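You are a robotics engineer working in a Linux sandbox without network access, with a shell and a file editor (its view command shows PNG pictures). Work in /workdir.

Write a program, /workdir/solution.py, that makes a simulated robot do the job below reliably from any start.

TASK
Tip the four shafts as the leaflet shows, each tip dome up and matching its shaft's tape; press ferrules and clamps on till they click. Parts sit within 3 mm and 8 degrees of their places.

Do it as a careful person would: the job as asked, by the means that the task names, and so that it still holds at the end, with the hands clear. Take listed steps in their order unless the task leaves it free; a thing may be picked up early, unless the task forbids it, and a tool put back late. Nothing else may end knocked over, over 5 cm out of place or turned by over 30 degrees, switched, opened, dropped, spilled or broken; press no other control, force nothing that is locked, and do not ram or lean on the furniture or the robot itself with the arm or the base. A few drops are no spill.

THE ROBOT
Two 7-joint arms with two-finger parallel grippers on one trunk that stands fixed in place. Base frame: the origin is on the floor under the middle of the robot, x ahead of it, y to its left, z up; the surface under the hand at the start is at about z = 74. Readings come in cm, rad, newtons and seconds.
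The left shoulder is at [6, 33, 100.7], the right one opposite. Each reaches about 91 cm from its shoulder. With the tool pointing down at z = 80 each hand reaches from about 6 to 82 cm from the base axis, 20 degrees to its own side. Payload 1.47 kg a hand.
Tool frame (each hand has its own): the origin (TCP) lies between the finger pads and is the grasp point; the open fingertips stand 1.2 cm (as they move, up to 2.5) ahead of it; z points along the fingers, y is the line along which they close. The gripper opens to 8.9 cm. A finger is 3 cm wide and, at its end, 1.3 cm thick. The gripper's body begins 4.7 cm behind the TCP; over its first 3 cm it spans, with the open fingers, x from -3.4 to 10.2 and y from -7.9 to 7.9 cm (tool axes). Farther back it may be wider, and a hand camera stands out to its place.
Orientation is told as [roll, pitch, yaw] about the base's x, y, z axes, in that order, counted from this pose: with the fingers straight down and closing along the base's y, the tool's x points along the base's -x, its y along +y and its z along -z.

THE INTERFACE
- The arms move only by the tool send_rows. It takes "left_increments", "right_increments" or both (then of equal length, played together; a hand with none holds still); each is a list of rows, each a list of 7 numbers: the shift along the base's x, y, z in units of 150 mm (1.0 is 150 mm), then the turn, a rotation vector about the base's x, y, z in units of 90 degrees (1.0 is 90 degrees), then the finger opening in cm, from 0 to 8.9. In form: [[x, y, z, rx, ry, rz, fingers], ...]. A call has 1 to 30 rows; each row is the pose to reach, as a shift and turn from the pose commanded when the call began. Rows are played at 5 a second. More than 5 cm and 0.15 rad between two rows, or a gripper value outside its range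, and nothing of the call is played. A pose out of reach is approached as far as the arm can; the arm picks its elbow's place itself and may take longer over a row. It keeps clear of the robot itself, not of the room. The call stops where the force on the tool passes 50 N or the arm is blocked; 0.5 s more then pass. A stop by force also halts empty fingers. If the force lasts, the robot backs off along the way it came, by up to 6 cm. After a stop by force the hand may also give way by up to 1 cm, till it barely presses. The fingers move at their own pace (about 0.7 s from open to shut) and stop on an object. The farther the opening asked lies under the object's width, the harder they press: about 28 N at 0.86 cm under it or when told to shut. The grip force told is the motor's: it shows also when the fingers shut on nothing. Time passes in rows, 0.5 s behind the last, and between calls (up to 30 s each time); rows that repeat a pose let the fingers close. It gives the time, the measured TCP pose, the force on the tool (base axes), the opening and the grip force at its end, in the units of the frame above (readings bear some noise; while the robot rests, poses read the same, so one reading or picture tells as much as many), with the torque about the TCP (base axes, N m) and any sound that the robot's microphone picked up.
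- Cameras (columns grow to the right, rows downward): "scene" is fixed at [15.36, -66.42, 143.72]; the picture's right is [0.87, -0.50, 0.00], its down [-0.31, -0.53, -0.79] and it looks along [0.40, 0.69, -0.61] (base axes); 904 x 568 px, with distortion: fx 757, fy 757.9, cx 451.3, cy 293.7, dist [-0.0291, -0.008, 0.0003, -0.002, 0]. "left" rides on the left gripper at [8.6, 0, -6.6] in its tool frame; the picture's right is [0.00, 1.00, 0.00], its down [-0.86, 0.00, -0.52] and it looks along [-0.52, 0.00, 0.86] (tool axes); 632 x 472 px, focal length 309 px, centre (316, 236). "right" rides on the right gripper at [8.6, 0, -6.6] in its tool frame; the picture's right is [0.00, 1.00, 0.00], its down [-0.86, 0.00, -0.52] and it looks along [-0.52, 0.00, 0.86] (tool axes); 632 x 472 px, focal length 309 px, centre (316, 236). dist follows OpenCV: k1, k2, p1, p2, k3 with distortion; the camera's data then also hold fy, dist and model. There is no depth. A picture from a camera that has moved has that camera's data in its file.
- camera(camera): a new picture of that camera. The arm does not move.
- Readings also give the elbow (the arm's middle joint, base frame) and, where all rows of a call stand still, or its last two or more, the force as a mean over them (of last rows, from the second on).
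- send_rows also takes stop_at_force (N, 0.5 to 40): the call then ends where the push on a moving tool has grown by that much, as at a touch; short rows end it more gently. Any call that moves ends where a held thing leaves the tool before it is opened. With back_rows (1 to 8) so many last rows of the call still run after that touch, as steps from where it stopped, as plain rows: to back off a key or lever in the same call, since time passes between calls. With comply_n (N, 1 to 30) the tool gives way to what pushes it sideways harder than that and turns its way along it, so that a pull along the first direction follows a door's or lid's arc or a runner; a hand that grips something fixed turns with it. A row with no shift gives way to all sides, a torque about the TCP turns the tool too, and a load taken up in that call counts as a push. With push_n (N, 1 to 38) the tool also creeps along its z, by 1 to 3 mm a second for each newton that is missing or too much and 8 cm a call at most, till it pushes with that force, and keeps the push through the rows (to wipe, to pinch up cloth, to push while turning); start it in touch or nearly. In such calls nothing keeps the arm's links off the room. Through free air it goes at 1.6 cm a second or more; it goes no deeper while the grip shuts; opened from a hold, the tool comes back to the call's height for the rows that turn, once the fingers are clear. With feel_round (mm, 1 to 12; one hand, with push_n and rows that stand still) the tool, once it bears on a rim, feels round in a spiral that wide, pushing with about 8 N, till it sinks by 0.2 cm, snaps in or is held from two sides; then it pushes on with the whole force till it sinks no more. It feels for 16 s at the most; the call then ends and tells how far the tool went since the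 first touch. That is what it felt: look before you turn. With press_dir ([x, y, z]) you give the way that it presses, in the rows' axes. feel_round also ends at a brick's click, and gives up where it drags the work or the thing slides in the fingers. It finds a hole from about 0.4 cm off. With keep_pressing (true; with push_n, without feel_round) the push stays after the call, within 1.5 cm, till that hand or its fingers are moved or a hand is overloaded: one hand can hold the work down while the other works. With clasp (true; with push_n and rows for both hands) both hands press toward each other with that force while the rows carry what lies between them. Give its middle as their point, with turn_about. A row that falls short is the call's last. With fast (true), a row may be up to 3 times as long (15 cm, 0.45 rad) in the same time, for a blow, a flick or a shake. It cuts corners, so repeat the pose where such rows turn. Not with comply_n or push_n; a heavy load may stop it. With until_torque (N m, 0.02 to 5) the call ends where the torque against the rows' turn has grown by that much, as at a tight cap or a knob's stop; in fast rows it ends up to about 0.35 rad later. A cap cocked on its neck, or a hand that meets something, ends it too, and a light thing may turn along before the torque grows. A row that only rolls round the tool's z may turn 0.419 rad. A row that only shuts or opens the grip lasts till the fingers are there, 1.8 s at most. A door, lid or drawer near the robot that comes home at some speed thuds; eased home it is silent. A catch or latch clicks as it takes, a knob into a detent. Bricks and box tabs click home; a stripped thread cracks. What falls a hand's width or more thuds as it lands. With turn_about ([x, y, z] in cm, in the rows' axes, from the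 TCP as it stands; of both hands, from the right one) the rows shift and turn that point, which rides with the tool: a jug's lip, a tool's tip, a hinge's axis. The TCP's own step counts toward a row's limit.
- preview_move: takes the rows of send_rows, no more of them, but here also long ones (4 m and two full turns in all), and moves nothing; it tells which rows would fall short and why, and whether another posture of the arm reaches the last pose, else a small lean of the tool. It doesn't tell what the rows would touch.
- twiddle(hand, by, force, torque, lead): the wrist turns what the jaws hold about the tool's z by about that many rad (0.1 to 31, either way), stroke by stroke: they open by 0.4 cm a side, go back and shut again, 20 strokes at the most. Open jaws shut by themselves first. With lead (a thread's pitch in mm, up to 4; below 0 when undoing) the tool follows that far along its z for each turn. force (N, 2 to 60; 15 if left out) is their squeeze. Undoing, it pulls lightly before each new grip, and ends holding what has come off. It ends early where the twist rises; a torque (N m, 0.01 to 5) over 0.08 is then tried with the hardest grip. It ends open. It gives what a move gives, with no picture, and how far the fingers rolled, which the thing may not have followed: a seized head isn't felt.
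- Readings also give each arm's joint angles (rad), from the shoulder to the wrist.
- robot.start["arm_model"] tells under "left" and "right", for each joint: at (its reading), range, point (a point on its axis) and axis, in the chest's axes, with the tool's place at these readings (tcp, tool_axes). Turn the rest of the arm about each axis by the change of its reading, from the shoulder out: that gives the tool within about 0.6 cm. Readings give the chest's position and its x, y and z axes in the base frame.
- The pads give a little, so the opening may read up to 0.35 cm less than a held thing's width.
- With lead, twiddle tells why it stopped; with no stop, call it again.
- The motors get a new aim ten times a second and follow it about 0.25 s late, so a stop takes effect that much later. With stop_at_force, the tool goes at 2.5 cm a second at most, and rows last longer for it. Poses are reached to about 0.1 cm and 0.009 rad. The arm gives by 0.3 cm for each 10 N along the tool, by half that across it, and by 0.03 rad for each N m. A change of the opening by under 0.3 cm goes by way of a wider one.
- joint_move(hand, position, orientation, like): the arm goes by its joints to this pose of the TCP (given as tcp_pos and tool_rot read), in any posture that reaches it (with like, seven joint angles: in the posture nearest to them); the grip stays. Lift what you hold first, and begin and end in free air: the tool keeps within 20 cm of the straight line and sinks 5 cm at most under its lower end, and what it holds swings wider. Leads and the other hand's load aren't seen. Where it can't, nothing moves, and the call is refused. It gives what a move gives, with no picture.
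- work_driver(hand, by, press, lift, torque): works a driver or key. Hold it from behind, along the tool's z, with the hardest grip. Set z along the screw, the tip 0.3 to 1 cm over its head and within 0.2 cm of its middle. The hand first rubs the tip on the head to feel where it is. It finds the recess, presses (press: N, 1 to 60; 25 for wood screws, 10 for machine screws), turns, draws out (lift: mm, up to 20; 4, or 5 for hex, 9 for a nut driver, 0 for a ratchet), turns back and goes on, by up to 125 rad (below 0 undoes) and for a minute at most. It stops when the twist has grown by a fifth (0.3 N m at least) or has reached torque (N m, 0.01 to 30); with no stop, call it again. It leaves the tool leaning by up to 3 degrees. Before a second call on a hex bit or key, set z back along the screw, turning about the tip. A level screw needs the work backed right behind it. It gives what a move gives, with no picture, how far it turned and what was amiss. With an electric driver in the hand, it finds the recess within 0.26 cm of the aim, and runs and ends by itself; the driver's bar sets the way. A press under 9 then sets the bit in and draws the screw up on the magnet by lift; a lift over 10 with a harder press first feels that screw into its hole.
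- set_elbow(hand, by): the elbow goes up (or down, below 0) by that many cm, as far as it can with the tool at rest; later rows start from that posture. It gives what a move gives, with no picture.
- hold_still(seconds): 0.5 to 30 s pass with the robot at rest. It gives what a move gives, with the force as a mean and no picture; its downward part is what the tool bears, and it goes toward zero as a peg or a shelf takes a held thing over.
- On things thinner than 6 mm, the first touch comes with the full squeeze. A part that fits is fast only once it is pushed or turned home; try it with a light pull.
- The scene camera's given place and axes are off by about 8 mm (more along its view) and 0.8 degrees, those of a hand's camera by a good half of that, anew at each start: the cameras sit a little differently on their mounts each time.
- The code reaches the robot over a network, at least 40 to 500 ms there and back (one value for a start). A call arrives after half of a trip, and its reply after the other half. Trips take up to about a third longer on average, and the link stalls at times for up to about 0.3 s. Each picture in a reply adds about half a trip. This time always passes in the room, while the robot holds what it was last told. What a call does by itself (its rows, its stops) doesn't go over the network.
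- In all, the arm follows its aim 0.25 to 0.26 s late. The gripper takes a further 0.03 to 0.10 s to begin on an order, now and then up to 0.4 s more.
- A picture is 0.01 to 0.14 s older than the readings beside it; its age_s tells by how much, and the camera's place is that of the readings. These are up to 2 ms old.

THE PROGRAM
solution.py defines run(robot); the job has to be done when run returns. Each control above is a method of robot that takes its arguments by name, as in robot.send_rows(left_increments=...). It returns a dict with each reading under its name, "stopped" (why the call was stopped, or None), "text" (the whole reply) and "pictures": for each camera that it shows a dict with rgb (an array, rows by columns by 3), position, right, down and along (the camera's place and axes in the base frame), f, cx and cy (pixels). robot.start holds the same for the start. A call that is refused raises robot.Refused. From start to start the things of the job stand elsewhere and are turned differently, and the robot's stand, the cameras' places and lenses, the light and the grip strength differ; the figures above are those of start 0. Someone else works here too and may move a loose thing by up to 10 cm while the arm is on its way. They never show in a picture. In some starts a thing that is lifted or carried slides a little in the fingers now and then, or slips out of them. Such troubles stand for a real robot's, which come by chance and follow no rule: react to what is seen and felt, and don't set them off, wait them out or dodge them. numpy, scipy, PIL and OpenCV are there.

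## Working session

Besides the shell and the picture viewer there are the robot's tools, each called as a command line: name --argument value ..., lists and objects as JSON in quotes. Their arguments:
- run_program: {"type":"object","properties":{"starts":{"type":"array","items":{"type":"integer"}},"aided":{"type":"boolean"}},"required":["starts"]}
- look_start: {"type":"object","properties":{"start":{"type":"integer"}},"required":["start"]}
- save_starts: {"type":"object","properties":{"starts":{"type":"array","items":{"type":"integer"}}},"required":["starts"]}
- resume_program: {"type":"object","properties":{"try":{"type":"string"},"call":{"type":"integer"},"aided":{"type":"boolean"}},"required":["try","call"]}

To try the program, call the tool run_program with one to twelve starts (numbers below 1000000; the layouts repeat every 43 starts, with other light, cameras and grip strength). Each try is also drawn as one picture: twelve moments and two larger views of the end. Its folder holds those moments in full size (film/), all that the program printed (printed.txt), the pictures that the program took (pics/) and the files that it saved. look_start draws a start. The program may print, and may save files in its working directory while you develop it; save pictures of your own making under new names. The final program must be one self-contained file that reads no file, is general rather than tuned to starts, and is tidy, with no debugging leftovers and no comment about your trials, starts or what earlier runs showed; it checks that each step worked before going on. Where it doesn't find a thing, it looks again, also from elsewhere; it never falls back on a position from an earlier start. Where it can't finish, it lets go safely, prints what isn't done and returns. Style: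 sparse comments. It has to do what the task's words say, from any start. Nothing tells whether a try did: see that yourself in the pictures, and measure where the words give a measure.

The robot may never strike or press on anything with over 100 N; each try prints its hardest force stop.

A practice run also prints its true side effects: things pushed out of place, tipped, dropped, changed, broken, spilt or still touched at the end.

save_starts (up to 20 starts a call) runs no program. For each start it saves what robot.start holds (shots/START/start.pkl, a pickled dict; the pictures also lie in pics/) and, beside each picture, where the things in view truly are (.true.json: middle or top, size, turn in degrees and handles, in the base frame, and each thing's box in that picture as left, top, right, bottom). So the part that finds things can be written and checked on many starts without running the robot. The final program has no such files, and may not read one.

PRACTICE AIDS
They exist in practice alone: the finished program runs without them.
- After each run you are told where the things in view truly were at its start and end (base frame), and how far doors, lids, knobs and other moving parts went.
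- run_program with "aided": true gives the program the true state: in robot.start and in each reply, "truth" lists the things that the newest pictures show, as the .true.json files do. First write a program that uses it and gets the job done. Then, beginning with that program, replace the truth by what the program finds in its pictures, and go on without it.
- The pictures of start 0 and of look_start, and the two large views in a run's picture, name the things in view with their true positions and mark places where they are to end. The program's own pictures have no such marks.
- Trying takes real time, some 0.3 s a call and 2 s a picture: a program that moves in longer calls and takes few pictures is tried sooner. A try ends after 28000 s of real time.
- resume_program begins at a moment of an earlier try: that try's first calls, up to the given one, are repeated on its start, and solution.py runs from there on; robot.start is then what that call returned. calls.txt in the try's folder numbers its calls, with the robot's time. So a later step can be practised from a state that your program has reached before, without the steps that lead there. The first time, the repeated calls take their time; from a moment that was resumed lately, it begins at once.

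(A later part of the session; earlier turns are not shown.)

```bash
cd /workdir && cat src/c_shapes.py src/d_space.py src/e_station.py
```

```text
class Shape:
    """A round body. Rims are (radius, height, facing), walls (radius, from, to); a rim that faces
    neither way is only a line round the body."""

    def __init__(self, radius, half, rims=None, walls=None):
        self.radius, self.half = radius, half
        self.rims = rims or [(radius, half, 1), (radius, -half, -1)]
        self.walls = walls or [(radius, -half, half)]

    def contour(self, eye, centres, axes):
        """Points on the edges seen from eye, steps along them, and which side is outside (0: neither)."""
        height = ((eye - centres) * axes).sum(1, keepdims=True)
        level = eye - centres - height * axes
        toward = unit(level)[:, None]
        beside = np.cross(axes[:, None], toward)
        centres, axes, pieces = centres[:, None], axes[:, None], []
        share = np.linspace(-1, 1, 21)[1::2]

        def graze(radius):
            return np.arccos(np.minimum(1, radius / (np.linalg.norm(level, axis=1, keepdims=True) + 1e-9)))

        def spoke(angle):
            return np.cos(angle)[..., None] * toward + np.sin(angle)[..., None] * beside

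        for radius, at, facing in self.rims:
            near, open_to_eye = graze(radius), facing * (height - at) > 0
            arcs = [(near * share, near, facing * ~open_to_eye)]
            if facing:
                arcs.append((np.pi + (np.pi - near) * share, (np.pi - near) * open_to_eye, facing * open_to_eye))
            for angle, span, outline in arcs:
                pieces.append((centres + at * axes + radius * spoke(angle), spoke(angle + np.pi / 2) * (0.2 * radius * span[..., None]),
                               -outline * np.ones_like(angle)))
        for (radius, low, high), side in itertools.product(self.walls, (1, -1)):
            at = low + (high - low) * (np.arange(5)[:, None] + 0.5) / 5
            points = centres + at * axes + radius * spoke(side * graze(radius))
            pieces.append((points, axes * np.full((5, 1), (high - low) / 5), np.full(points.shape[:2], -side)))
        return [np.concatenate(column, 1) for column in zip(*pieces)]


FERRULE = Shape(0.64, 0.935)
TIP = Shape(0.675, 0.34)
DOME = 0.12
CLAMP = Shape(1.03, 2.3, [(1.0, 2.2, 1), (1.03, 1.29, 0), (1.03, -1.47, 0), (1.03, -2.32, -1)], [(1.03, 1.29, 2.12), (1.03, -2.32, -1.47)])
SHAFT = Shape(0.64, 0, [(0.39, 7.1, 1), (0.64, 5.7, 0), (0.64, 4.2, 0), (0.64, 3.0, 0)], [(0.39, 6.2, 7.1), (0.64, 3.0, 5.7)])
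FERRULED_SHAFT = Shape(0.64, 0, [(0.64, 7.75, 1), (0.64, 5.7, 0), (0.64, 4.2, 0), (0.64, 3.0, 0)], [(0.64, 3.0, 7.7)])
TIPPED_SHAFT = Shape(0.64, 0, [(0.64, 5.7, 0), (0.64, 4.2, 0), (0.64, 3.0, 0)], [(0.64, 3.0, 7.2)])
SHAFT_FOOT = Shape(0.64, 0, [(0.64, 4.2, 0), (0.64, 3.0, 0)], [(0.64, 3.0, 4.8)])


def shape_of(kind):
    return {"ferrule": FERRULE, "clamp": CLAMP}.get(kind, TIP)


def agreement(views, contour_for, kind=None):
    sums = np.sum([view.match(contour_for(view), kind) for view in views], 0)
    return sums[0] / (sums[1] + 20)


def shape_score(views, shape, centres, axes=UP, kind=None):
    axes = unit(axes) + 0 * centres
    return agreement(views, lambda view: shape.contour(view.eye, centres, axes), kind)
class Solid:
    """A box, or a cylinder along its own z."""

    def __init__(self, centre, half, axes=np.eye(3), rounded=False):
        self.centre, self.half, self.axes, self.rounded = np.array(centre, float), np.array(half, float), axes, rounded
        self.span = np.abs(axes) @ self.half

    def distance(self, points):
        d = np.abs((points - self.centre) @ self.axes)
        d = np.stack([np.hypot(d[:, 0], d[:, 1]), d[:, 2]], 1) - self.half[1:] if self.rounded else d - self.half
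        return np.linalg.norm(np.maximum(d, 0), axis=1) + np.minimum(d.max(1), 0)

    def hit(self, eye, rays):
        """How far along each ray from the eye the solid's box begins; 999 where it is missed."""
        start, rays = ((eye - self.centre) @ self.axes).astype(np.float32), rays @ self.axes.astype(np.float32) + 1e-9
        near, far = 0, 999
        for k in range(3):
            ends = [(side * float(self.half[k]) - start[k]) / rays[..., k] for side in (-1, 1)]
            near, far = np.maximum(near, np.minimum(*ends)), np.minimum(far, np.maximum(*ends))
        return np.where(near < far, near, 999).astype(np.float32)


def clearance(points, solids, cap=1.0):
    """The least distance from the points to any solid, up to cap."""
    least, low, high = cap, points.min(0), points.max(0)
    for solid in solids:
        reach = solid.span + max(least, 0)
        if (solid.centre - reach < high).all() and (solid.centre + reach > low).all():
            near = points[points[:, 2] < solid.centre[2] + reach[2]]
            near = near[(np.abs(near - solid.centre) < reach).all(1)]
            if len(near):
                least = min(least, solid.distance(near).min())
    return least


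def box_skin(x, y, z, spacing):
    lines = [np.linspace(low, high, int(np.ceil((high - low) / spacing)) + 1) for low, high in (x, y, z)]
    skin = np.ones([len(line) for line in lines], bool)
    skin[1:-1, 1:-1, 1:-1] = False
    return np.stack(np.meshgrid(*lines, indexing="ij"), -1)[skin]


FINGER_SKIN = np.vstack([box_skin((-1.5, 1.5), (0, 1.3), (-4, 0), 0.4), box_skin((-1.5, 1.5), (0, 2.8), (-6.5, -4), 0.8)])
BODY_SKIN = np.vstack([
    box_skin((-1.5, 1.5), (-7.9, 7.9), (-8, -4.4), 1.0), box_skin((-3.5, 3.5), (-5.3, 5.3), (-8, -4.7), 1.0),
    box_skin((-5.6, 4.5), (-5.3, 5.3), (-19, -7.7), 1.5), box_skin((6.8, 10.4), (-2, 2), (-9.5, -4.7), 1.0),
    box_skin((4.5, 9), (-1, 1), (-15, -9), 1.5), box_skin((-8, 8), (-8, 8), (-31, -19), 3.0)])
REACH = 69.0


def finger_points(pose, opening):
    finger = FINGER_SKIN + [0, opening / 2, finger_reach(opening)]
    return pose[:3] + np.vstack([finger, finger * [1, -1, 1]]) @ tool_axes(*pose[3:]).T


def body_points(pose):
    return pose[:3] + BODY_SKIN @ tool_axes(*pose[3:]).T


def strain(hand, pose):
    """The distance from the shoulder to the wrist."""
    return np.linalg.norm(pose[:3] - 24.7 * tool_axes(*pose[3:])[:, 2] - [6, 33 * hand.left, 100.7])
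TABLE = 74.0
SHAFT_OFFSETS = np.array([-10.5, -3.5, 3.5, 10.5])
RACK_HALF = np.array([3.1, 15.0, 1.5])
BOARD_HALF = np.array([7.0, 10.8, 0.5])
RIDGE_AT, RIDGE_HALF = np.array([-5.0, 0.0, 1.35]), np.array([0.6, 10.0, 0.35])
# A shaft's stack counts its ferrule, tip and clamp; these are the heights of its top.
STACK_TOPS = (7.1, 7.75, 8.55, 9.6)
PEGS = [(np.array([u, v, 1.3]), radius) for u, radius in ((-0.2, 0.33), (4.8, 0.6)) for v in (-8.1, -2.7, 2.7, 8.1)]


def spot_rack(views):
    """The middle and yaw of the rack: four dark tapes in a row on a strip of pale wood."""
    cell = 0.2
    xs, ys = np.arange(25, 85, cell), np.arange(-42, 42, cell)
    ground = np.stack(np.meshgrid(xs, ys, [TABLE + 3.4], indexing="ij"), -1)[:, :, 0]
    seen = np.array([view.sees(ground) for view in views])
    red = np.array([np.log(view.colour(ground)[..., 0] + 0.08) for view in views])
    red = blur(((red * seen).sum(0) / (seen.sum(0) + 1e-3)).astype(np.float32), 1)

    def at(u, v, yaw):
        dx, dy, _ = turn(yaw) @ [u, v, 0] / cell
        return cv2.warpAffine(red, np.float32([[1, 0, -dy], [0, 1, -dx]]), red.shape[::-1], borderMode=cv2.BORDER_REPLICATE)

    best = (0.25, None, None)
    for yaw in np.arange(-30, 31, 1.5):
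        wood = np.sort([at(-0.8, v + side, yaw) for v in SHAFT_OFFSETS for side in (-3, -1.8, 1.8, 3)], 0)[2]
        score = wood - np.sort([at(-0.4, v, yaw) for v in SHAFT_OFFSETS], 0)[2:].mean(0)
        i, j = np.unravel_index(score.argmax(), score.shape)
        if score[i, j] > best[0]:
            best = (score[i, j], np.array([xs[i], ys[j], TABLE]), yaw)
    return best[1:]


def rim_of(half, count):
    """Points round the top of a box, and the steps between them."""
    corners = np.array([[-1, -1, 1], [1, -1, 1], [1, 1, 1], [-1, 1, 1]]) * half
    steps = (np.roll(corners, -1, 0) - corners) / count
    return (corners + steps * (np.arange(count) + 0.5)[:, None, None]).reshape(-1, 3), np.tile(steps, (count, 1))


def placed(points, poses):
    """The points under each of the poses (x, y, z, yaw)."""
    return np.einsum("sij,pj->spi", Rotation.from_euler("z", poses[:, 3:], degrees=True).as_matrix(), points) + poses[:, None, :3]


class Station:
    """The rack with its shafts, the loose board before it and the leaflet behind it."""

    def __init__(self, middle, yaw):
        self.place(np.array([*middle, yaw]))
        self.board = np.array([*self.point(-13.1, 0), yaw])
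        self.leaflet, self.tapes, self.stacks = 8.0, [], [0, 0, 0, 0]

    def place(self, pose):
        self.middle, self.axes, self.table, self.yaw = pose[:3], turn(pose[3]), pose[2], pose[3]
        self.shafts = placed(np.outer(SHAFT_OFFSETS, [0, 1, 0]), pose[None])[0]

    def fit_shafts(self, views):
        def in_row(poses):
            feet = placed(np.outer(SHAFT_OFFSETS, [0, 1, 0]), poses)
            return shape_score(views, SHAFT, feet.reshape(-1, 3)).reshape(-1, 4).mean(1)

        fits = [maximise(in_row, [*self.middle, self.yaw], [0.25, 0.25, 0.15, 0.7], 12) for _ in range(2)]
        pose, self.quality = max(fits, key=lambda fit: fit[1])
        self.place(pose)
        self.board[2] = self.table

    def needs(self, shaft):
        """The parts that a shaft still lacks, in their order."""
        return ["ferrule", self.tapes[shaft], "clamp"][self.stacks[shaft]:]

    def wanted(self):
        return [kind for shaft in range(4) for kind in self.needs(shaft)]

    def point(self, u, v, height=0.0):
        return self.middle + self.axes @ [u, v, height]

    def local(self, points):
        return (points - self.middle) @ self.axes

    def on_board(self, point):
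        return self.board[:3] + turn(self.board[3]) @ point

    def fit_board(self, views):
        rim, rim_steps = rim_of(BOARD_HALF, 16)
        ridge, ridge_steps = rim_of(RIDGE_HALF, 8)
        rim = rim + [0, 0, BOARD_HALF[2]]
        points, steps = np.vstack([rim, ridge + RIDGE_AT]), np.vstack([rim_steps, ridge_steps])
        outward = unit(np.cross(rim_steps, UP))
        greens = [blur(view.rgb[..., 1], 2) for view in views]

        def contrast(poses):
            total = 0
            for (view, green), gap in itertools.product(zip(views, greens), (0.3, 1.0, 2.0)):
                inside, outside = (view.project(placed(rim + side * gap * outward, poses)) for side in (-1, 1))
                seen = sample(view.clear, inside) * sample(view.clear, outside)
                total = total + (seen * (sample(green, inside) - sample(green, outside))).mean(1)
            return total

        def edges(poses):
            contour = placed(points, poses), placed(steps, poses * [0, 0, 0, 1]), None
            return agreement(views, lambda view: contour)

        rough, _ = max((maximise(contrast, self.board, [reach, 2 * reach, 0, 4 * reach], 12) for reach in (0.5, 2)), key=lambda fit: fit[1])
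        self.board, _ = maximise(edges, rough, [0.15, 0.15, 0, 0.6], 12)

    def fit_leaflet(self, views):
        """How far behind the shafts the white of the leaflet begins."""
        back = np.arange(7, 12, 0.2)
        ground = np.array([[self.point(u, v) for v in range(-14, 15, 2)] for u in back])
        seen = sum(view.sees(ground) for view in views) + 1e-3
        white = sum(view.sees(ground) * sample(view.likeness("ferrule"), view.project(ground)) for view in views) / seen
        self.leaflet = back[np.argmax(np.append((white > 0.5).sum(1)[:-1] >= 3, True))] - 0.4

    def read_tapes(self, views):
        fits = np.zeros((4, 4))
        for (k, foot), view in itertools.product(enumerate(self.shafts), views):
            level = (view.eye - foot) * [1, 1, 0]
            tape = foot + 0.64 * unit(level) + np.outer([3.4, 3.6, 3.8], UP)
            if np.linalg.norm(level) > 0.4 * (view.eye - foot)[2]:
                fits[k] += [(view.sees(tape) * sample(view.likeness(colour), view.project(tape))).sum() for colour in TIP_COLOURS]
        order = max(itertools.permutations(range(4)), key=lambda order: fits[range(4), order].sum())
        self.tapes = [TIP_COLOURS[k] for k in order]

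    def board_colour(self, views):
        spots = np.array([self.on_board([u, v, 1]) for u in np.arange(-3.5, 6, 0.5) for v in np.arange(-9.5, 10, 0.5)])
        return np.median(np.vstack([view.colour(spots)[view.sees(spots) > 0.99] for view in views]), 0)

    def board_solids(self):
        axes = turn(self.board[3])
        return ([Solid(self.on_board([0, 0, BOARD_HALF[2]]), BOARD_HALF, axes), Solid(self.on_board(RIDGE_AT), RIDGE_HALF, axes)]
                + [Solid(self.on_board(at), [radius, radius, 0.3], rounded=True) for at, radius in PEGS])

    def shaft_solids(self):
        return [Solid(foot, [1.1 if stack == 3 else 0.7] * 2 + [STACK_TOPS[stack]], rounded=True) for foot, stack in zip(self.shafts, self.stacks)]

    def blinds(self):
        return [Solid(self.point(0, 0, RACK_HALF[2]), RACK_HALF, self.axes)] + self.board_solids()[:2]

    def fixed_solids(self):
        leaning = self.axes @ Rotation.from_euler("y", 30, degrees=True).as_matrix()
        return ([Solid(self.point(0, 0, -5), [60, 80, 5], self.axes), Solid(self.point(0, 0, RACK_HALF[2]), RACK_HALF, self.axes),
                 Solid(self.point(self.leaflet, 0) + leaning @ [5, 0, 15.5], [5, 70, 15.5], leaning)]
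                + [Solid(self.point(-3.3, v, 1.5), [0.3, 0.6, 0.6], self.axes) for v in (-13.6, 13.6)])
```

```bash
cd /workdir && cat src/f_parts.py src/g_bench.py
```

```text
RING = np.array([turn(angle)[:2, 0] for angle in range(0, 360, 30)])
DISC = np.array([spot for spot in itertools.product(np.linspace(-1, 1, 21), repeat=2) if np.hypot(*spot) <= 1])


class Part:
    """A loose part. Its axis points to the end that belongs on top, where that is known."""

    def __init__(self, kind, centre, axis, score):
        self.kind, self.centre, self.axis, self.score = kind, centre, axis, score
        self.shape = shape_of(kind)
        self.known_way = False

    @property
    def lean(self):
        return np.degrees(np.arccos(np.clip(self.axis[2], -1, 1)))

    @property
    def bottom(self):
        return self.centre[2] - drop(self.shape, self.axis)

    def solid(self):
        side = unit(np.cross(self.axis, [0.6, 0.8, 0.1]))
        half = [self.shape.radius, self.shape.radius, self.shape.half + (DOME if self.shape is TIP else 0)]
        return Solid(self.centre, half, np.column_stack([side, np.cross(self.axis, side), self.axis]), rounded=True)

    def disc(self, spots, end):
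        """Points on an end face, from spots on the unit disc."""
        return self.centre + np.column_stack([self.shape.radius * spots, np.full(len(spots), end * self.shape.half)]) @ self.solid().axes.T

    def skin(self):
        return np.vstack([self.disc(RING, end) for end in (-1, 0, 1)])

    def moved(self, rotation, shift):
        part = Part(self.kind, rotation @ self.centre + shift, rotation @ self.axis, self.score)
        part.known_way = self.known_way
        return part


def drop(shape, axes):
    """How far below its middle a body reaches."""
    return shape.half * np.abs(axes[..., 2]) + shape.radius * np.hypot(axes[..., 0], axes[..., 1])


def find_seeds(views, station, kind, count, near=None, reach=0.0):
    """The places where the views agree on a blob of the part's colour, strongest first."""
    cell, size = 0.2, shape_of(kind).radius
    us, vs, heights = np.arange(-26, station.leaflet + 2, cell), np.arange(-30, 30, cell), np.arange(0.5, 5.8, 0.4)
    if reach:
        us, vs = (middle + np.arange(-reach - 2, reach + 2, cell) for middle in station.local(near)[:2])
    grid = station.middle + np.stack(np.meshgrid(heights, us, vs, indexing="ij"), -1)[..., [1, 2, 0]] @ station.axes.T
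    total = seen = 0
    for view in views:
        both = sample(np.dstack([view.likeness(kind) * view.clear, view.clear]), view.project(grid))
        total, seen = total + both[..., 0], seen + both[..., 1]
    mean = (total / np.maximum(seen, 2.5)).astype(np.float32)
    strength = np.array([blur(level, 0.4 * size / cell) - blur(level, 1.6 * size / cell) for level in mean])
    for foot in station.shafts:
        strength[np.linalg.norm((grid - foot)[..., :2], axis=-1) < 1.3] = 0
    strength[:, us > station.leaflet - 0.4] = 0
    if reach:
        strength[:, np.linalg.norm((grid[0] - near)[..., :2], axis=-1) > reach] = 0
    seeds = []
    while len(seeds) < count and strength.max() > 0.1:
        seeds.append(grid.reshape(-1, 3)[strength.argmax()])
        strength[:, np.linalg.norm((grid[0] - seeds[-1])[..., :2], axis=-1) < 1.8 * size] = 0
    return seeds


def evidence(views, station, kind, poses, slips=None):
    """How much outline the views bear out for each pose, less a little for hovering in the air."""
    shape, axes = shape_of(kind), unit(poses[:, 3:6])
    total = size = 0
    for k, view in enumerate(views):
        scale = view.focal / np.linalg.norm(view.eye - poses[:, :3].mean(0))
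        borne, shown = view.match(shape.contour(view.eye, poses[:, :3], axes), kind, 0 if slips is None else scale * slips[:, k, None])
        total, size = total + borne - 0.3 * shown, size + scale * (7 * shape.radius + 4 * shape.half) * (1.4 if shape is CLAMP else 1)
    hover = np.abs((poses[:, 2] - drop(shape, axes))[:, None] - station.table - [0, 1, 1.65, 3]).min(1)
    return total / size - 0.06 * np.clip(hover - 0.1, 0, 0.4)


def judged(views, kind, pose):
    return Part(kind, pose[:3], unit(pose[3:6]), shape_score(views, shape_of(kind), pose[None, :3], pose[3:6], kind)[0])


def fit_part(views, station, kind, seed):
    """The pose of a part near the seed that best explains the views."""
    shape = shape_of(kind)
    views = [view for view in views if view.sees(seed) > 0.5]
    if len(views) < 2:
        return Part(kind, seed, UP, 0.0)
    blobs = [blur(view.likeness(kind), 0.4 * shape.radius * view.focal / np.linalg.norm(view.eye - seed)) for view in views]
    inset = max(shape.half - 0.5, 0.2)

    def filled(poses):
        spine = poses[:, None, :3] + np.array([[-inset], [0], [inset]]) * unit(poses[:, None, 3:])
        return np.mean([sample(blob, view.project(spine)) for view, blob in zip(views, blobs)], (0, 2))

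    def score(poses):
        return evidence(views, station, kind, poses) + 0.1 * np.minimum(filled(poses) - 0.5, 0)

    axes = rng.standard_normal((6000, 3))
    axes[:1000] *= [0, 0, 1]
    axes[1000:3000] *= [1, 1, 0]
    axes = unit(axes)
    poses = np.hstack([seed + inset * rng.uniform(-1.3, 1.3, (6000, 1)).clip(-1, 1) * axes + 0.25 * rng.standard_normal(axes.shape), axes])
    fill, fits = filled(poses), []
    spread = np.array([0.15, 0.15, 0.2] + [0.1 / shape.half ** 0.7] * 3)
    for family, free, tries in ((slice(0, 1000), [0, 0, 0], 1), (slice(1000, 3000), [1, 1, 0], 1), (slice(3000, None), [1, 1, 1], 2)):
        some = poses[family][np.argsort(-fill[family])[:250]]
        scores = score(some)
        for _ in range(tries):
            start = some[scores.argmax()]
            fits.append(maximise(score, start, spread * [1, 1, 1, *free], 9, 70))
            scores[np.abs(some[:, 3:] @ start[3:]) > 0.9] -= 0.1
    pose, _ = max(fits, key=lambda fit: fit[1])
    return judged(views, kind, maximise(score, [*pose[:3], *unit(pose[3:])], [0.05] * 6, 8, 70)[0])


def refine_part(views, station, part):
    """Fits the pose anew from close views, each of which may be a little out of register."""
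    def score(poses):
        slips = poses[:, 6:].reshape(len(poses), -1, 2)
        return evidence(views, station, part.kind, poses, slips) - 1.2 * (slips ** 2).mean((1, 2))

    def polish(pose, reach, rounds):
        return maximise(score, pose, reach * np.array([0.1] * 3 + [0.15 / part.shape.half ** 0.5] * 3 + [0.04] * 2 * len(views)), rounds, 140)

    starts = [part.axis] + ([unit(part.axis + 0.6 * turn(yaw)[0]) for yaw in (0, 90, 180, 270)] if part.shape is TIP else [-part.axis])
    pose, _ = max((polish([*part.centre, *axis] + [0, 0] * len(views), 1, 9) for axis in starts), key=lambda fit: fit[1])
    pose, _ = polish(pose, 0.4, 10)
    for view, slip in zip(views, pose[6:].reshape(-1, 2)):
        view.centre = view.centre + slip * view.focal / np.linalg.norm(view.eye - pose[:3])
    return judged(views, part.kind, pose)


def end_faces(views, part, end):
    """The log brightness over one end of the part, in each view that shows it."""
    face = part.disc(0.76 * DISC, end)
    return [np.log(view.colour(face).max(1) + 0.02) for view in views
            if end * unit(view.eye - part.centre) @ part.axis > 0.35 and view.sees(face).mean() > 0.95]


def dome_shading(faces):
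    """How much a tip's face darkens toward its rim: about 0.035 on a dome, and nothing on the flat."""
    terms = np.column_stack([(DISC ** 2).sum(1), DISC, np.ones(len(DISC))])
    return -np.median([np.linalg.lstsq(terms, face, rcond=None)[0][0] for face in faces])


def find_top(views, part):
    """Turns the part's axis to the end that belongs on top: a tip's dome, or the closed end of the others."""
    votes = []
    for end in (1, -1):
        faces = end_faces(views, part, end)
        if faces and part.shape is not TIP:
            votes.append(end * np.clip(0.05 - np.median([np.median(np.abs(face - np.median(face))) for face in faces]), -0.05, 1))
        elif faces and end * part.axis[2] > 0.5:
            votes.append(end * (dome_shading(faces) - 0.008))
    note("  top votes", part.kind, part.axis, np.array(votes) * 100)  # DEV
    part.known_way = bool(votes)
    if (sum(votes) if votes else part.axis[2]) < 0:
        part.axis = -part.axis
OVERVIEWS = [((30, 12, 114), 0, -5), ((32, 0, 110), 0, 0), ((34, -10, 114), 25, -10)]
# Close views, as the hand's tilt, how far above the picture's middle the part shows, and its distance.
CLOSE_VIEWS = [(20, 11, 14.5), (10, 10, 16.5), (0, 8, 19.5), (-15, 5, 22)]
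SURE = {"ferrule": 0.5, "clamp": 0.4}
OWN_WIDTH = 17.3


class Bench:
    """What is known of the work place, and how the hands get about it and look at it."""

    def __init__(self, robot):
        self.hands = [Hand(robot, "right"), Hand(robot, "left")]
        self.hand = self.station = None
        self.parts, self.doubtful, self.strangers, self.clutter, self.blocked = [], [], [], [], []

    def solids(self, without=None):
        station = self.station
        return (station.fixed_solids() + station.board_solids() + station.shaft_solids()
                + [part.solid() for part in self.parts if part is not without])

    def airspace(self):
        """What a hand on its way keeps clear of: the fixed things, and a layer that covers all loose ones."""
        station = self.station
        return station.fixed_solids() + station.shaft_solids() + [Solid(station.point(0, 0), [28, 80, 6.2], station.axes)]

    def is_free(self, pose, solids, margin, opening=None):
        hand = self.hand
        points = [finger_points(pose, hand.width if opening is None else opening)[::3], body_points(pose)]
        if hand.load:
            points.append(hand.load.moved(tool_axes(*pose[3:]), pose[:3]).skin())
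        return clearance(np.vstack(points), solids, margin) >= margin

    def route(self, goal, start=None):
        """The lowest clear path up, across and down to the goal, or None."""
        start = self.hand.pose if start is None else start
        solids, hub = self.airspace(), self.station.point(-11, 0)
        for rise, by_hub in sorted(itertools.product((0, 1, 2, 4, 6, 8, 11, 15, 20), (False, True)), key=lambda way: way[0] + 7 * way[1]):
            level = max(start[2], goal[2]) + rise
            places = [(start, start)] + [(hub, start), (hub, goal)] * by_hub + [(goal, goal)]
            across = [np.array([*place[:2], level, *attitude[3:]]) for place, attitude in places]
            if all(self.is_free(pose, solids, 0.6) for pose in between(across[0], across, 2, 10)):
                return across + [goal]
        return None

    def try_travel(self, goal):
        path = self.route(goal) if strain(self.hand, goal) < REACH else None
        if not path or not self.hand.can_follow(path):
            return False
        self.hand.move(path, hold=2)
        return True

    def travel(self, goal):
        if not self.try_travel(goal):
            raise Trouble("no way to the next place")

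    def park(self, hand):
        level = max(hand.pose[2], 100 if self.station else 112)
        back = min(hand.pose[0], 42)
        hand.move([[*hand.pose[:2], level, *hand.pose[3:]], [back, hand.pose[1], level, *hand.pose[3:]], [30, 48 * hand.left, 112, 60 * hand.left, 0]])

    def use(self, hand):
        if hand is not self.hand:
            if self.hand:
                self.park(self.hand)
            self.hand = hand
            hand.grip(OPEN)
        if not hand.ready:
            self.get_ready()

    def overview(self, shift):
        hand, pictures = self.hand, []
        for (x, y, z), yaw, tilt in OVERVIEWS:
            hand.follow([camera_pose(np.array([x, y * hand.left, z]) + shift, yaw * hand.left, tilt)], hold=2)
            pictures.append(hand.picture())
        return pictures

    def find_rack(self):
        hand = self.hand = self.hands[0]
        for shift in ([0, 0, 0], [6, 0, 0], [0, 8, 2], [0, -8, 2]):
            pictures = self.overview(shift)
            fit_mount(hand, pictures)
            middle, yaw = spot_rack([View(picture, hand) for picture in pictures])
            if middle is not None:
                self.station = Station(middle, yaw)
                return
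        raise Trouble("the rack was not found")

    def get_ready(self):
        """Calibrates the hand's camera while it looks the place over."""
        hand = self.hand
        pictures = self.overview([0, 0, 0])
        survey = self.survey_pictures(0)
        fit_mount(hand, pictures + survey)
        views = [View(picture, hand) for picture in survey]
        align(views)
        if not self.station.tapes:
            self.station.fit_shafts(views)
        self.station.fit_board(views)
        hand.gains = BOARD_COLOUR / self.station.board_colour(views)
        hand.ready = True
        note("ready", hand.side, hand.mount * [1, 1, 1, 57, 57, 57], hand.gains, len(survey), self.station.middle, self.station.quality, self.station.board)  # DEV
        self.take_stock(survey)

    def survey_pictures(self, spread):
        hand, station, pictures = self.hand, self.station, []
        places = [(u, v) for k, v in enumerate(np.array([-15, -5, 5, 15]) * (1 + 0.35 * spread) * -hand.left) for u in (-18, -2)[::1 - k % 2 * 2]]
        for u, v in places:
            for pull, yaw in itertools.product((0, 4, 8, 12), hand.left * np.array([90, 120, 60, 150, 30, 0])):
                eye = station.point(u + spread, v, 25)
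                eye = eye + pull * unit(([6, 33 * hand.left, 0] - eye) * [1, 1, 0])
                toward = turn(yaw)[:, 0] @ (station.point(-10, 0.1 * spread * v) - eye)
                pose = camera_pose(eye, yaw, np.clip(-27 + 0.9 * toward, -45, 10))
                if self.is_free(pose, self.airspace(), 0.6) and self.try_travel(pose):
                    pictures.append(hand.picture())
                    break
        return pictures

    def survey(self, spread=0):
        self.hand.grip(OPEN)
        self.take_stock(self.survey_pictures(spread))

    def take_stock(self, pictures):
        """Finds the board, the loose parts and the neighbours' things in the pictures of a survey."""
        station = self.station
        views = [View(picture, self.hand) for picture in pictures]
        points, _ = align(views)
        station.fit_board(views)
        if not station.tapes:
            station.fit_leaflet(views)
            station.read_tapes(views)
        for view in views:
            view.hide_behind(station.blinds())
        wanted = station.wanted()
        found = [fit_part(views, station, kind, seed) for kind in dict.fromkeys(wanted)
                 for seed in find_seeds(views, station, kind, wanted.count(kind) + 4)]
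        self.parts, self.doubtful = [], []
        for part in sorted(found, key=lambda part: -self.promise(part)):
            if part.score > 0.33 and all(other.solid().distance(part.centre[None])[0] > 0.3 for other in self.parts):
                (self.parts if part.kind in wanted else self.doubtful).append(part)
                if part.kind in wanted:
                    wanted.remove(part.kind)
        local = station.local(points)
        foreign = points[(np.abs(local[:, 1]) > OWN_WIDTH) & (local[:, 2] > 0.5) & (local[:, 2] < 7) & (local[:, 0] < station.leaflet - 1)]
        self.clutter = [point for point in foreign if (np.linalg.norm(foreign - point, axis=1) < 0.8).sum() > 2]
        note("stock", station.tapes, station.leaflet, station.board, len(self.clutter), "missing", wanted, *[f"\n   {p.kind} {p.centre} {p.lean:.0f} {p.score:.2f}" + "?" * (p in self.doubtful) for p in self.parts + self.doubtful])  # DEV

    def promise(self, part):
        """How likely a find is to be one of the job's parts."""
        abroad = abs(self.station.local(part.centre)[1]) > OWN_WIDTH
        mistaken = any(kind == part.kind and np.linalg.norm(part.centre - place) < 1 for kind, place in self.strangers)
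        return part.score - SURE.get(part.kind, 0.45) - 0.15 * abroad - 0.3 * mistaken

    def close_view(self, part, taken):
        """A close picture of the part from a side that adds to the views taken, or None."""
        hand, skin = self.hand, part.skin()
        blockers = self.solids(part)[1:]
        blockers += [Solid(point, [0.4] * 3) for point in self.clutter if 1.2 < part.solid().distance(point[None])[0] < 6]
        options = []
        for yaw, (tilt, up, distance) in itertools.product(range(-30, 300, 15), CLOSE_VIEWS):
            yaw, sight = yaw * hand.left, np.radians(CAMERA_PITCH - up)
            toward = tool_axes(yaw, tilt) @ [-np.sin(sight), 0, np.cos(sight)]
            alike = max([toward @ unit(part.centre - view.eye) for view in taken], default=0.6)
            end_on = abs(toward @ part.axis) if 50 < part.lean < 130 and len(taken) != 1 else 0
            travel = abs(yaw - hand.pose[3]) / 600 + max(abs(yaw * hand.left - 100) - 100, 0) / 150
            options.append(((distance - 14) / 25 + 3 * max(alike - 0.6, 0) + travel - end_on, (part.centre - distance * toward, yaw, tilt)))

        def hidden(option):
            pose = camera_pose(*option)
            if strain(hand, pose) > REACH or not self.is_free(pose, self.airspace(), 0.6):
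                return np.inf
            return 2 * np.mean(np.min([solid.hit(option[0], skin - option[0]) for solid in blockers], 0) < 0.96)

        for _, option in itertools.islice(cheapest(options, hidden), 6):
            if self.try_travel(camera_pose(*option)):
                view = hand.look()
                view.hide_behind(self.station.blinds() + [other.solid() for other in self.parts if other is not part])
                return view
        return None

    def inspect(self, part):
        """Measures the part from close by, following it if it has moved a little; False if it is not there."""
        self.hand.grip(OPEN)
        views, seen = [], part
        for _ in range(5):
            view = self.close_view(seen, views)
            if not view:
                break
            views.append(view)
            if len(views) < 3:
                continue
            seeds = [seen.centre] + find_seeds(views, self.station, part.kind, 1, seen.centre, 2.2)
            fits = [fit_part(views, self.station, part.kind, seed) for seed in seeds]
            seen = refine_part(views, self.station, max(fits, key=lambda fit: fit.score))
            find_top(views, seen)
            note("inspect", len(views), seen.kind, seen.centre, seen.axis, round(seen.lean), round(seen.score, 2), seen.known_way, truth_near(seen.centre))  # DEV
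            if seen.score < 0.3:
                break
            if seen.score > SURE.get(part.kind, 0.45) - 0.05 and (seen.known_way or seen.shape is TIP):
                break
        if seen is part or seen.score < SURE.get(part.kind, 0.45) - 0.11:
            return False
        part.centre, part.axis, part.score, part.known_way = seen.centre, seen.axis, seen.score, seen.known_way
        return True
```

```bash
cd /workdir && cat src/h_grasp.py src/i_job.py
```

```text
TILTS = (-60, 30)
# How high above an upright part's foot the fingertips may hold it for fitting, best first.
GRIP_HEIGHTS = {"ferrule": (0.85, 1.2), "clamp": (3.0,)}


class Grasp:
    """A hold on a part whose middle lies across (along the tool's x) and depth behind the fingertips.

    swing is the change of tilt with which the part is then set down."""

    def __init__(self, part, yaw, tilt, across, depth, spare, swing=0.0, width=None):
        self.part, self.swing, self.width = part, swing, width or 2 * part.shape.radius
        self.opening = self.width + spare
        axes = tool_axes(yaw, tilt)
        self.pose = np.array([*(part.centre - axes @ [across, 0, finger_reach(self.width) - depth]), yaw, tilt])
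        self.gap = drop(part.shape, part.axis) - finger_drop(tilt, across, depth)

    def load(self):
        """The part in the tool's frame."""
        axes = tool_axes(*self.pose[3:])
        return self.part.moved(axes.T, -axes.T @ self.pose[:3])


def finger_drop(tilt, across, depth):
    """How far below a held part's middle the fingers reach."""
    c, s = np.cos(np.radians(tilt)), np.sin(np.radians(tilt))
    return depth * c - across * s + 1.5 * abs(s)


def awkward(hand, yaw):
    return max(abs(yaw * hand.left - 100) - 100, 0) / 100 + abs(yaw - hand.pose[3]) / 1500


def fitting_grasps(hand, part):
    """Holds from straight above on an upright part, each with its cost."""
    heights = GRIP_HEIGHTS.get(part.kind, (0.15,))
    for yaw, across, height, spare in itertools.product(range(-30, 300, 10), (0, 0.45, -0.45, 0.85, -0.85), heights, (1.5, 0.8)):
        cost = awkward(hand, yaw * hand.left) + across ** 2 + height - heights[0] + 0.4 * (1.5 - spare)
        yield cost, Grasp(part, yaw * hand.left, 0, across, part.shape.half - height, spare)


def moving_grasps(hand, part, turning):
    """Holds by which a part can be set down elsewhere: as it lies, or turned toward upright."""
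    shape = part.shape
    if part.lean < 10 or part.lean > 170:
        yaws = [hand.left * yaw for yaw in range(-30, 300, 15)]
    else:
        yaws = [hand.unwound(heading(part.axis) + flip) for flip in (0, 180)]
    if part.lean > 130:
        finals = {90: 0, 100: 0.1, 105: 0.3} if shape is TIP else {90: 0, 100: 0.3}
    else:
        finals = {0: 0, 15: 0.1, 25: 0.25, 35: 0.5} if shape is TIP else {0: 0, 7: 0.2} if shape is CLAMP else {0: 0, 7: 0.1, 14: 0.3}
    walls = np.concatenate([np.arange(low + 0.03, high, 0.06) for _, low, high in shape.walls])
    across, depth = (grid.ravel() for grid in np.meshgrid(np.arange(-3, 3.01, 0.1), np.arange(-2.2, 3, 0.1)))
    for yaw, tilt in itertools.product(yaws, np.arange(TILTS[0], TILTS[1] + 1, 5)):
        lean = np.degrees(np.arctan2(-part.axis @ turn(yaw)[:, 0], part.axis[2]))
        swings = {np.sign(lean) * final - lean: cost for final, cost in finals.items()} if turning else {0: abs(tilt) / 60}
        if turning and part.lean > 170:
            swings.update({-swing: cost for swing, cost in swings.items()})
        swings = {swing: cost for swing, cost in swings.items() if TILTS[0] - 3 <= tilt + swing <= TILTS[1] + 3}
        if not swings:
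            continue
        axis = part.axis @ tool_axes(yaw, tilt)
        back = depth[:, None] - walls * axis[2]
        inside = np.minimum(1.5 - np.abs(across[:, None] + walls * axis[0]), np.minimum(back, 3 - back))
        held = 0.06 * ramp(inside, 0, 0.35).sum(1) / (0.45 if shape is TIP else 0.7)
        gap = drop(shape, part.axis) - finger_drop(tilt, across, depth)
        for swing, cost in swings.items():
            fall = finger_drop(tilt + swing, across, depth) - drop(shape, tool_axes(yaw, tilt + swing) @ axis)
            cost = (cost + awkward(hand, yaw) + 3 * (1 - np.minimum(held, 1)) ** 2 + 1.5 * np.maximum(fall + 0.1, 0)
                    + 0.03 * np.abs(across) + (max(abs(tilt + 10), abs(tilt + swing + 10)) / 90) ** 2)
            for least, spare in itertools.product((0.05, 0.35, 1.1), (1.5, 0.8)):
                k = np.where((gap > least) & (held > 0.3) & (fall < 0.7), cost, np.inf).argmin()
                if gap[k] > least and held[k] > 0.3 and fall[k] < 0.7:
                    yield cost[k] + 0.4 * (1.5 - spare), Grasp(part, yaw, tilt, across[k], depth[k], spare, swing)
    if not turning and abs(part.lean - 90) < 12:
        for flip, across, depth, spare in itertools.product((90, 270), (0, 0.7, -0.7), (0.4, 0.0), (1.5, 0.8)):
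            yaw = hand.unwound(heading(part.axis) + flip)
            yield 1.2 - depth + across ** 2 + awkward(hand, yaw), Grasp(part, yaw, 0, across, depth, spare, width=2 * shape.half)


class Planner(Bench):
    """Chooses grasps and places that the room and the arm allow."""

    def crowding(self, pose, opening, floor, solids):
        """What it costs that the hand comes near things; infinite if it would touch them."""
        if strain(self.hand, pose) > REACH:
            return np.inf
        fingers = finger_points(pose, opening)
        room = clearance(fingers, [solid for solid in solids if solid.centre[2] + solid.span[2] > floor + 0.3], 0.8)
        if room < 0.12:
            return np.inf
        body = body_points(pose)
        room = min(room, clearance(body, solids, 1.1) - 0.3)
        if room < 0.12:
            return np.inf
        points, station = np.vstack([fingers[::2], body]), self.station
        yards = [Solid(station.point(0, side * (OWN_WIDTH + 30)), [25, 30, height], station.axes) for side, height in ((1, 2), (-1, 7))]
        posts = [Solid([*point[:2], station.table], [0.3, 0.3, point[2] - station.table], rounded=True)
                 for point in self.clutter if np.linalg.norm((point - pose[:3])[:2]) < 16 and np.linalg.norm(point - self.focus) > 1.4]
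        return 2.5 * (0.8 - room) ** 2 - 0.4 * max(clearance(points, yards, 0), -3) + 2 * (0.5 - max(clearance(points, posts, 0.5), -0.3))

    def clear_grasps(self, part, options):
        solids, self.focus = self.solids(part), part.centre
        tried = [yaw for place, yaw in self.blocked if np.linalg.norm(place - part.centre) < 0.8]

        def surcharge(grasp):
            again = sum(abs(np.cos(np.radians(yaw - grasp.pose[3]))) ** 8 for yaw in tried)
            return self.crowding(grasp.pose, grasp.opening, part.bottom, solids) + 2 * again

        return cheapest(options, surcharge)

    def way_to(self, goal, start=None):
        """A path to the goal that ends with a short straight descent, or None."""
        path = self.route(goal + [0, 0, 2, 0, 0], start)
        return path and path + [goal]

    def plan_fitting(self, part):
        for cost, grasp in itertools.islice(self.clear_grasps(part, fitting_grasps(self.hand, part)), 0, 60, 5):
            path = self.way_to(grasp.pose)
            if path and self.hand.can_follow(path):
                note("plan fit", round(cost, 2), grasp.pose, grasp.load().centre, grasp.opening)  # DEV
                return grasp
        return None

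    def free_spots(self, part):
        """Level places with room round them, each with its cost."""
        station, solids = self.station, self.solids(part)
        for u, v in itertools.product(np.arange(-19, -4, 0.9), np.arange(-14.4, 14.5, 0.9)):
            spot = station.point(u, v)
            inside = (BOARD_HALF - np.abs((spot - station.board[:3]) @ turn(station.board[3])))[:2].min()
            if inside > 1.6 or inside < -1.6:
                spot[2] += 1.0 * (inside > 0)
                above = [solid for solid in solids if solid.centre[2] + solid.span[2] > spot[2] + 0.3]
                room = clearance(spot + np.outer([0.4, 1.5, 3, 4.5], UP), above, 3.2)
                if room > 1.8:
                    yield 3.2 - room + 0.01 * abs(v) + 0.3 * (inside < 0), spot

    def places(self, grasp, spots):
        """Poses at which the held part rests on a free spot, best first, with the part as it then lies."""
        hand, load, solids = self.hand, grasp.load(), self.solids(grasp.part)
        tilt, options = grasp.pose[4] + grasp.swing, []
        for yaw in range(-30, 300, 15):
            yaw *= hand.left
            laid = load.moved(tool_axes(yaw, tilt), 0)
            sink = max(-laid.bottom, -finger_points(np.array([0, 0, 0, yaw, tilt]), grasp.width)[:, 2].min())
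            cost = awkward(hand, yaw) + 0.8 * (1 + laid.axis @ self.station.axes[:, 0]) * (50 < laid.lean < 130)
            options += [(cost + room, (np.array([*(spot - laid.centre)[:2], spot[2] + sink, yaw, tilt]), spot)) for room, spot in spots]

        def surcharge(option):
            pose, spot = option
            self.focus = spot
            return self.crowding(pose, grasp.width + 1.5, spot[2], solids)

        for _, (pose, spot) in cheapest(options, surcharge):
            laid = load.moved(tool_axes(*pose[3:]), pose[:3])
            laid.axis = UP if laid.lean < 50 else -UP if laid.lean > 130 else unit(laid.axis * [1, 1, 0])
            laid.centre[2] = spot[2] + drop(laid.shape, laid.axis)
            yield pose, laid

    def can_go_on(self, part, laid):
        """Whether the part, laid down so, could be taken for its next step."""
        parts, self.parts = self.parts, [other for other in self.parts if other is not part]
        options = fitting_grasps(self.hand, laid) if laid.lean < 10 else moving_grasps(self.hand, laid, True)
        cost, _ = next(self.clear_grasps(laid, options), (np.inf, None))
        self.parts = parts
        return cost < 2.5

    def plan_move(self, part, turning):
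        """A grasp, a pose at which to let go, and the part as it then lies; or None."""
        spots = sorted(self.free_spots(part), key=lambda spot: spot[0])[:80]
        tried = []
        for cost, grasp in self.clear_grasps(part, moving_grasps(self.hand, part, turning)):
            if any(np.abs([*(grasp.pose - other.pose)[3:], grasp.swing - other.swing]).max() < 8 for other in tried):
                continue
            tried.append(grasp)
            if len(tried) > 8 or cost > 4:
                break
            path = self.way_to(grasp.pose)
            if not path or not self.hand.can_follow(path):
                continue
            for pose, laid in itertools.islice(self.places(grasp, spots), 0, 60, 6):
                onward = self.can_go_on(part, laid) and self.way_to(pose, grasp.pose)
                if onward and self.hand.can_follow(path[-3:] + onward):
                    note("plan move", turning, round(cost, 2), grasp.pose, grasp.load().centre, "gap", round(grasp.gap, 2), grasp.swing, pose, laid.centre, laid.axis)  # DEV
                    return grasp, pose, laid
        return None
SHAFT_SHAPES = (SHAFT, FERRULED_SHAFT, TIPPED_SHAFT, SHAFT_FOOT)


def sight_part(view, part, reach):
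    """Where the view shows a part of known height and attitude, and how surely."""
    def score(shifts):
        return shape_score([view], part.shape, part.centre + shifts, part.axis, part.kind) - 0.02 * (shifts ** 2).sum(1) / reach ** 2

    shift, value = max((maximise(score, np.zeros(3), [spread, spread, 0], 10) for spread in (reach / 3, reach)), key=lambda fit: fit[1])
    return part.centre + shift, value


def sight_shafts(view, station, shaft):
    """Where the view shows the foot of a shaft, judged from the whole row."""
    def score(shifts):
        sums = 0
        for k, (foot, stack) in enumerate(zip(station.shafts, station.stacks)):
            contour = SHAFT_SHAPES[stack].contour(view.eye, foot + shifts, UP + 0 * shifts)
            sums = sums + np.array(view.match(contour)) * (2 if k == shaft else 1)
        return sums[0] / (sums[1] + 20) - 0.1 * (shifts ** 2).sum(1)

    shift, value = max((maximise(score, np.zeros(3), [spread] * 3, 12) for spread in (0.08, 0.2)), key=lambda fit: fit[1])
    note("  shafts", shift, round(value, 2))  # DEV
    return station.shafts[shaft] + shift


def sight_load(view, load):
    """The held part in the tool's frame, as the view shows it."""
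    def varied(changes):
        return load.centre + changes[:, :3], Rotation.from_rotvec(np.outer(changes[:, 3], [0, 1, 0])).apply(load.axis)

    def score(changes):
        centres, axes = varied(changes)
        doubt = np.log1p((changes / [0.3, 0.08, 0.1, 0.02]) ** 2).sum(1)
        return shape_score([view], load.shape, view.tcp + centres @ view.tool.T, axes @ view.tool.T, load.kind) - 0.008 * doubt

    fits = [maximise(score, np.zeros(4), np.array([0.1, 0.05, 0.05, 0.01]) * wide, 12) for wide in (0.6, 1.5, 4)]
    change, value = max(fits, key=lambda fit: fit[1])
    note("  load", load.kind, change * [1, 1, 1, 57], round(value, 2))  # DEV
    (centre,), (axis,) = varied(change[None])
    return Part(load.kind, centre, axis, value)


class Job(Planner):
    def take(self, grasp):
        """Grips the part and lifts it a little."""
        hand, part = self.hand, grasp.part
        hand.grip(grasp.opening)
        rise = 2 * drop(part.shape, part.axis) - grasp.gap + 0.6
        self.travel(grasp.pose + [0, 0, rise, 0, 0])
        view = hand.look()
        view.hide_behind(self.station.blinds())
        centre, score = sight_part(view, part, 0.3)
        note("hover", centre - part.centre, round(score, 2), view.tcp - hand.pose[:3], truth_near(part.centre))  # DEV
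        if score < 0.28 or np.linalg.norm(centre - part.centre) > 0.6:
            raise Trouble("the part is not where it was")
        hand.pose[:3] = view.tcp
        hand.move([grasp.pose + [*(centre - part.centre + (rise - 0.2) * UP), 0, 0]], hold=0)
        floor = grasp.pose[2] - grasp.gap
        feel = grasp.gap < 0.25
        touched = hand.lower(hand.pose[2] - floor - max(grasp.gap, 0.5), step=0.3, force=5)
        if feel and not touched:
            touched = hand.lower(0.9)
        note("  down", touched, round(hand.pose[2] - floor, 2), round(grasp.gap, 2))  # DEV
        if touched and hand.pose[2] > floor + grasp.gap + 0.3:
            self.blocked.append((part.centre, grasp.pose[3]))
            hand.shift(rise * UP)
            raise Trouble("the fingers met something")
        if feel:
            hand.shift((grasp.gap + (0.1 if touched else 0.4)) * UP)
        width = hand.grip(grasp.width - 0.6)
        note("  grip", width, hand.reading[hand.side + "_gripper_force"], hand.reading[hand.side + "_force"])  # DEV
        if abs(width - grasp.width + 0.05) > 0.25:
            hand.grip(grasp.opening)
            hand.shift(rise * UP)
            raise Trouble("the grip missed")
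        hand.load, hand.held_width = grasp.load(), width
        hand.load.centre[1] = 0
        self.parts.remove(part)
        hand.shift(1.5 * UP, step=0.7, hold=0)

    def check_hold(self):
        if self.hand.opening < self.hand.held_width - 0.25:
            self.hand.load = None
            raise Trouble("the part slipped out")

    def let_go(self, spare=1.2, rise=3.0):
        hand = self.hand
        hand.grip(hand.held_width + 0.4)
        hand.grip(hand.held_width + spare)
        hand.load = None
        hand.shift(rise * UP, step=1.0, hold=0)

    def move_part(self, part, turning):
        """Sets the part down on a free spot; False if no way to do so was found."""
        plan = self.plan_move(part, turning)
        if not plan:
            return False
        grasp, pose, laid = plan
        self.take(grasp)
        self.travel(pose + [0, 0, 1.0, 0, 0])
        self.check_hold()
        touched = self.hand.lower(1.6)
        note("  set down", touched, self.hand.pose - pose)  # DEV
        self.hand.shift(0.1 * UP, hold=0)
        self.let_go(rise=2 * laid.shape.half + 1)
        self.parts.append(laid)
        return True

    def aim(self, shaft, looks):
        """Brings the held part's foot just over the top of the shaft; returns where the TCP will be when the two meet."""
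        hand, station = self.hand, self.station
        top = STACK_TOPS[station.stacks[shaft]] * UP
        for yaw in station.yaw + hand.left * np.array([0, 15, 30, -15, 50, 70]):
            foot = tool_axes(yaw, 0) @ (hand.load.centre - hand.load.shape.half * hand.load.axis)
            if self.try_travel(np.array([*(station.shafts[shaft] + top + 1.1 * UP - foot), yaw, 0])):
                break
        else:
            raise Trouble("no way to the shaft")
        contacts = []
        for height in (0.8, 0.6, 0.4)[-looks:]:
            self.check_hold()
            view = hand.look()
            if not contacts:
                hand.pose[:3] = view.tcp
            load = sight_load(view, hand.load)
            held = load.moved(view.tool, view.tcp)
            view.hide_behind([held.solid()])
            miss = sight_shafts(view, station, shaft) + top - held.centre + held.shape.half * held.axis
            note("aim", miss, hand.pose[:3] + miss, truth_near(held.centre), held.centre)  # DEV
            contacts.append(hand.pose[:3] + miss)
            contact = np.median(contacts, 0)
            hand.move([[*(contact + height * UP), *hand.pose[3:]]], step=0.5)
        return contact, load

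    def fit_ferrule(self, shaft):
        hand = self.hand
        self.aim(shaft, 1)
        hand.snapped = False
        hand.lower(2.0, step=0.2)
        if not hand.snapped:
            hand.follow([hand.pose], push_n=12, feel_round=4)
        snapped = hand.snapped
        hand.move([hand.pose], hold=2, push_n=12) if snapped else None
        self.let_go()
        if not snapped:
            raise Trouble("the ferrule did not click")

    def fit_tip(self, shaft):
        hand = self.hand
        _, load = self.aim(shaft, 2)
        touched = hand.lower(0.9, step=0.12, force=3)
        hand.shift(0.05 * UP, hold=0)
        middle = hand.pose[:3] + hand.axes @ load.centre
        self.let_go(rise=1.0)
        level = middle[2] + finger_reach(1.4) - 1.1
        yaw = hand.pose[3]
        for pinch in (yaw + 90 * hand.left, yaw):
            hand.move([[*middle[:2], level + 2.2, *hand.pose[3:]], [*middle[:2], level + 2.2, pinch, 0]])
            hand.lower(2.2, step=0.4)
            note("  pinch", hand.grip(0.85), hand.reading[hand.side + "_force"])  # DEV
            hand.grip(1.7)
            hand.grip(2.8)
        hand.shift(2.2 * UP)
        self.side_view(shaft)

    def side_view(self, shaft):
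        hand, station = self.hand, self.station
        hand.grip(OPEN)
        for tilt, swing in itertools.product((45, 35, 25), (0, 20, -20, 40)):
            yaw, rise = station.yaw + swing * hand.left, np.radians(47 - tilt)
            eye = station.shafts[shaft] + 8.2 * UP + 15 * turn(yaw) @ [-np.cos(rise), 0, np.sin(rise)]
            if self.is_free(camera_pose(eye, yaw, tilt), self.airspace(), 0.3) and self.try_travel(camera_pose(eye, yaw, tilt)):
                note("side", tilt, swing)  # DEV
                return hand.look()
        return None

    def fit_clamp(self, shaft):
        hand = self.hand
        height = self.aim(shaft, 0.05)
        hand.snapped = False
        z = hand.pose[2]
        touched = hand.lower(height + 3.8, step=0.12, force=3)
        note("  clamp", touched, round(z - hand.pose[2] - height, 2), hand.snapped)  # DEV
        hand.look()  # DEV
        if z - hand.pose[2] - height > 1.5:
            hand.follow([hand.pose], hold=5, push_n=12)
        snapped = hand.snapped
        self.let_go()
        if not snapped:
            raise Trouble("the clamp did not click")

    def reaches(self, hand, point):
        return strain(hand, np.array([*(point + 2.5 * UP), 0, 0])) < REACH - 1.5

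    def fetch(self, shaft):
        """Ends with the shaft's next part in the hand, upright."""
        station = self.station
        kind, goal = station.needs(shaft)[0], station.shafts[shaft] + 10 * UP
        part = None
        for _ in range(8):
            if part not in self.parts:
                found = [part for part in self.parts if part.kind == kind]
                if not found:
                    self.survey()
                    continue
                part = min(found, key=lambda part: 20 * (10 < part.lean < 170) + np.linalg.norm(part.centre - goal))
            self.use(max(self.hands, key=lambda hand: 4 * self.reaches(hand, part.centre) + 2 * self.reaches(hand, goal) + (hand is self.hand)))
            if part not in self.parts:
                continue
            if not self.inspect(part):
                self.strangers.append((kind, part.centre))
                self.parts.remove(part)
                continue
            upright = part.lean < 10
            if upright:
                part.axis = UP
                for level in station.table + np.array([0, 1, 3]):
                    if abs(part.bottom - level) < 0.3:
                        part.centre[2] = level + part.shape.half
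                grasp = self.reaches(self.hand, goal) and self.plan_fitting(part)
                if grasp:
                    return self.take(grasp)
            if (not upright and self.move_part(part, True)) or self.move_part(part, False):
                part = self.parts[-1]
            else:
                raise Trouble("no way to grip the part")
        raise Trouble(f"no {kind} was brought")

    def start(self):
        for hand in self.hands:
            self.park(hand)
        self.find_rack()
        self.use(self.hands[int(self.station.middle[1] > 2)])

    def work(self):
        station = self.station
        for stack, fit in enumerate((self.fit_ferrule, self.fit_tip, self.fit_clamp)):
            for shaft in range(4):
                for _ in range(2):
                    if station.stacks[shaft] != stack:
                        continue
                    try:
                        note("=====", stack, shaft, self.hand.reading["t"])  # DEV
                        self.fetch(shaft)
                        fit(shaft)
                        station.stacks[shaft] += 1
                    except Trouble as trouble:
                        note("TROUBLE", trouble)  # DEV
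                        print(stack, shaft, trouble)


def run(robot):
    job = Job(robot)
    job.start()
    job.work()
    job.park(job.hand)
    print(job.station.stacks)
```

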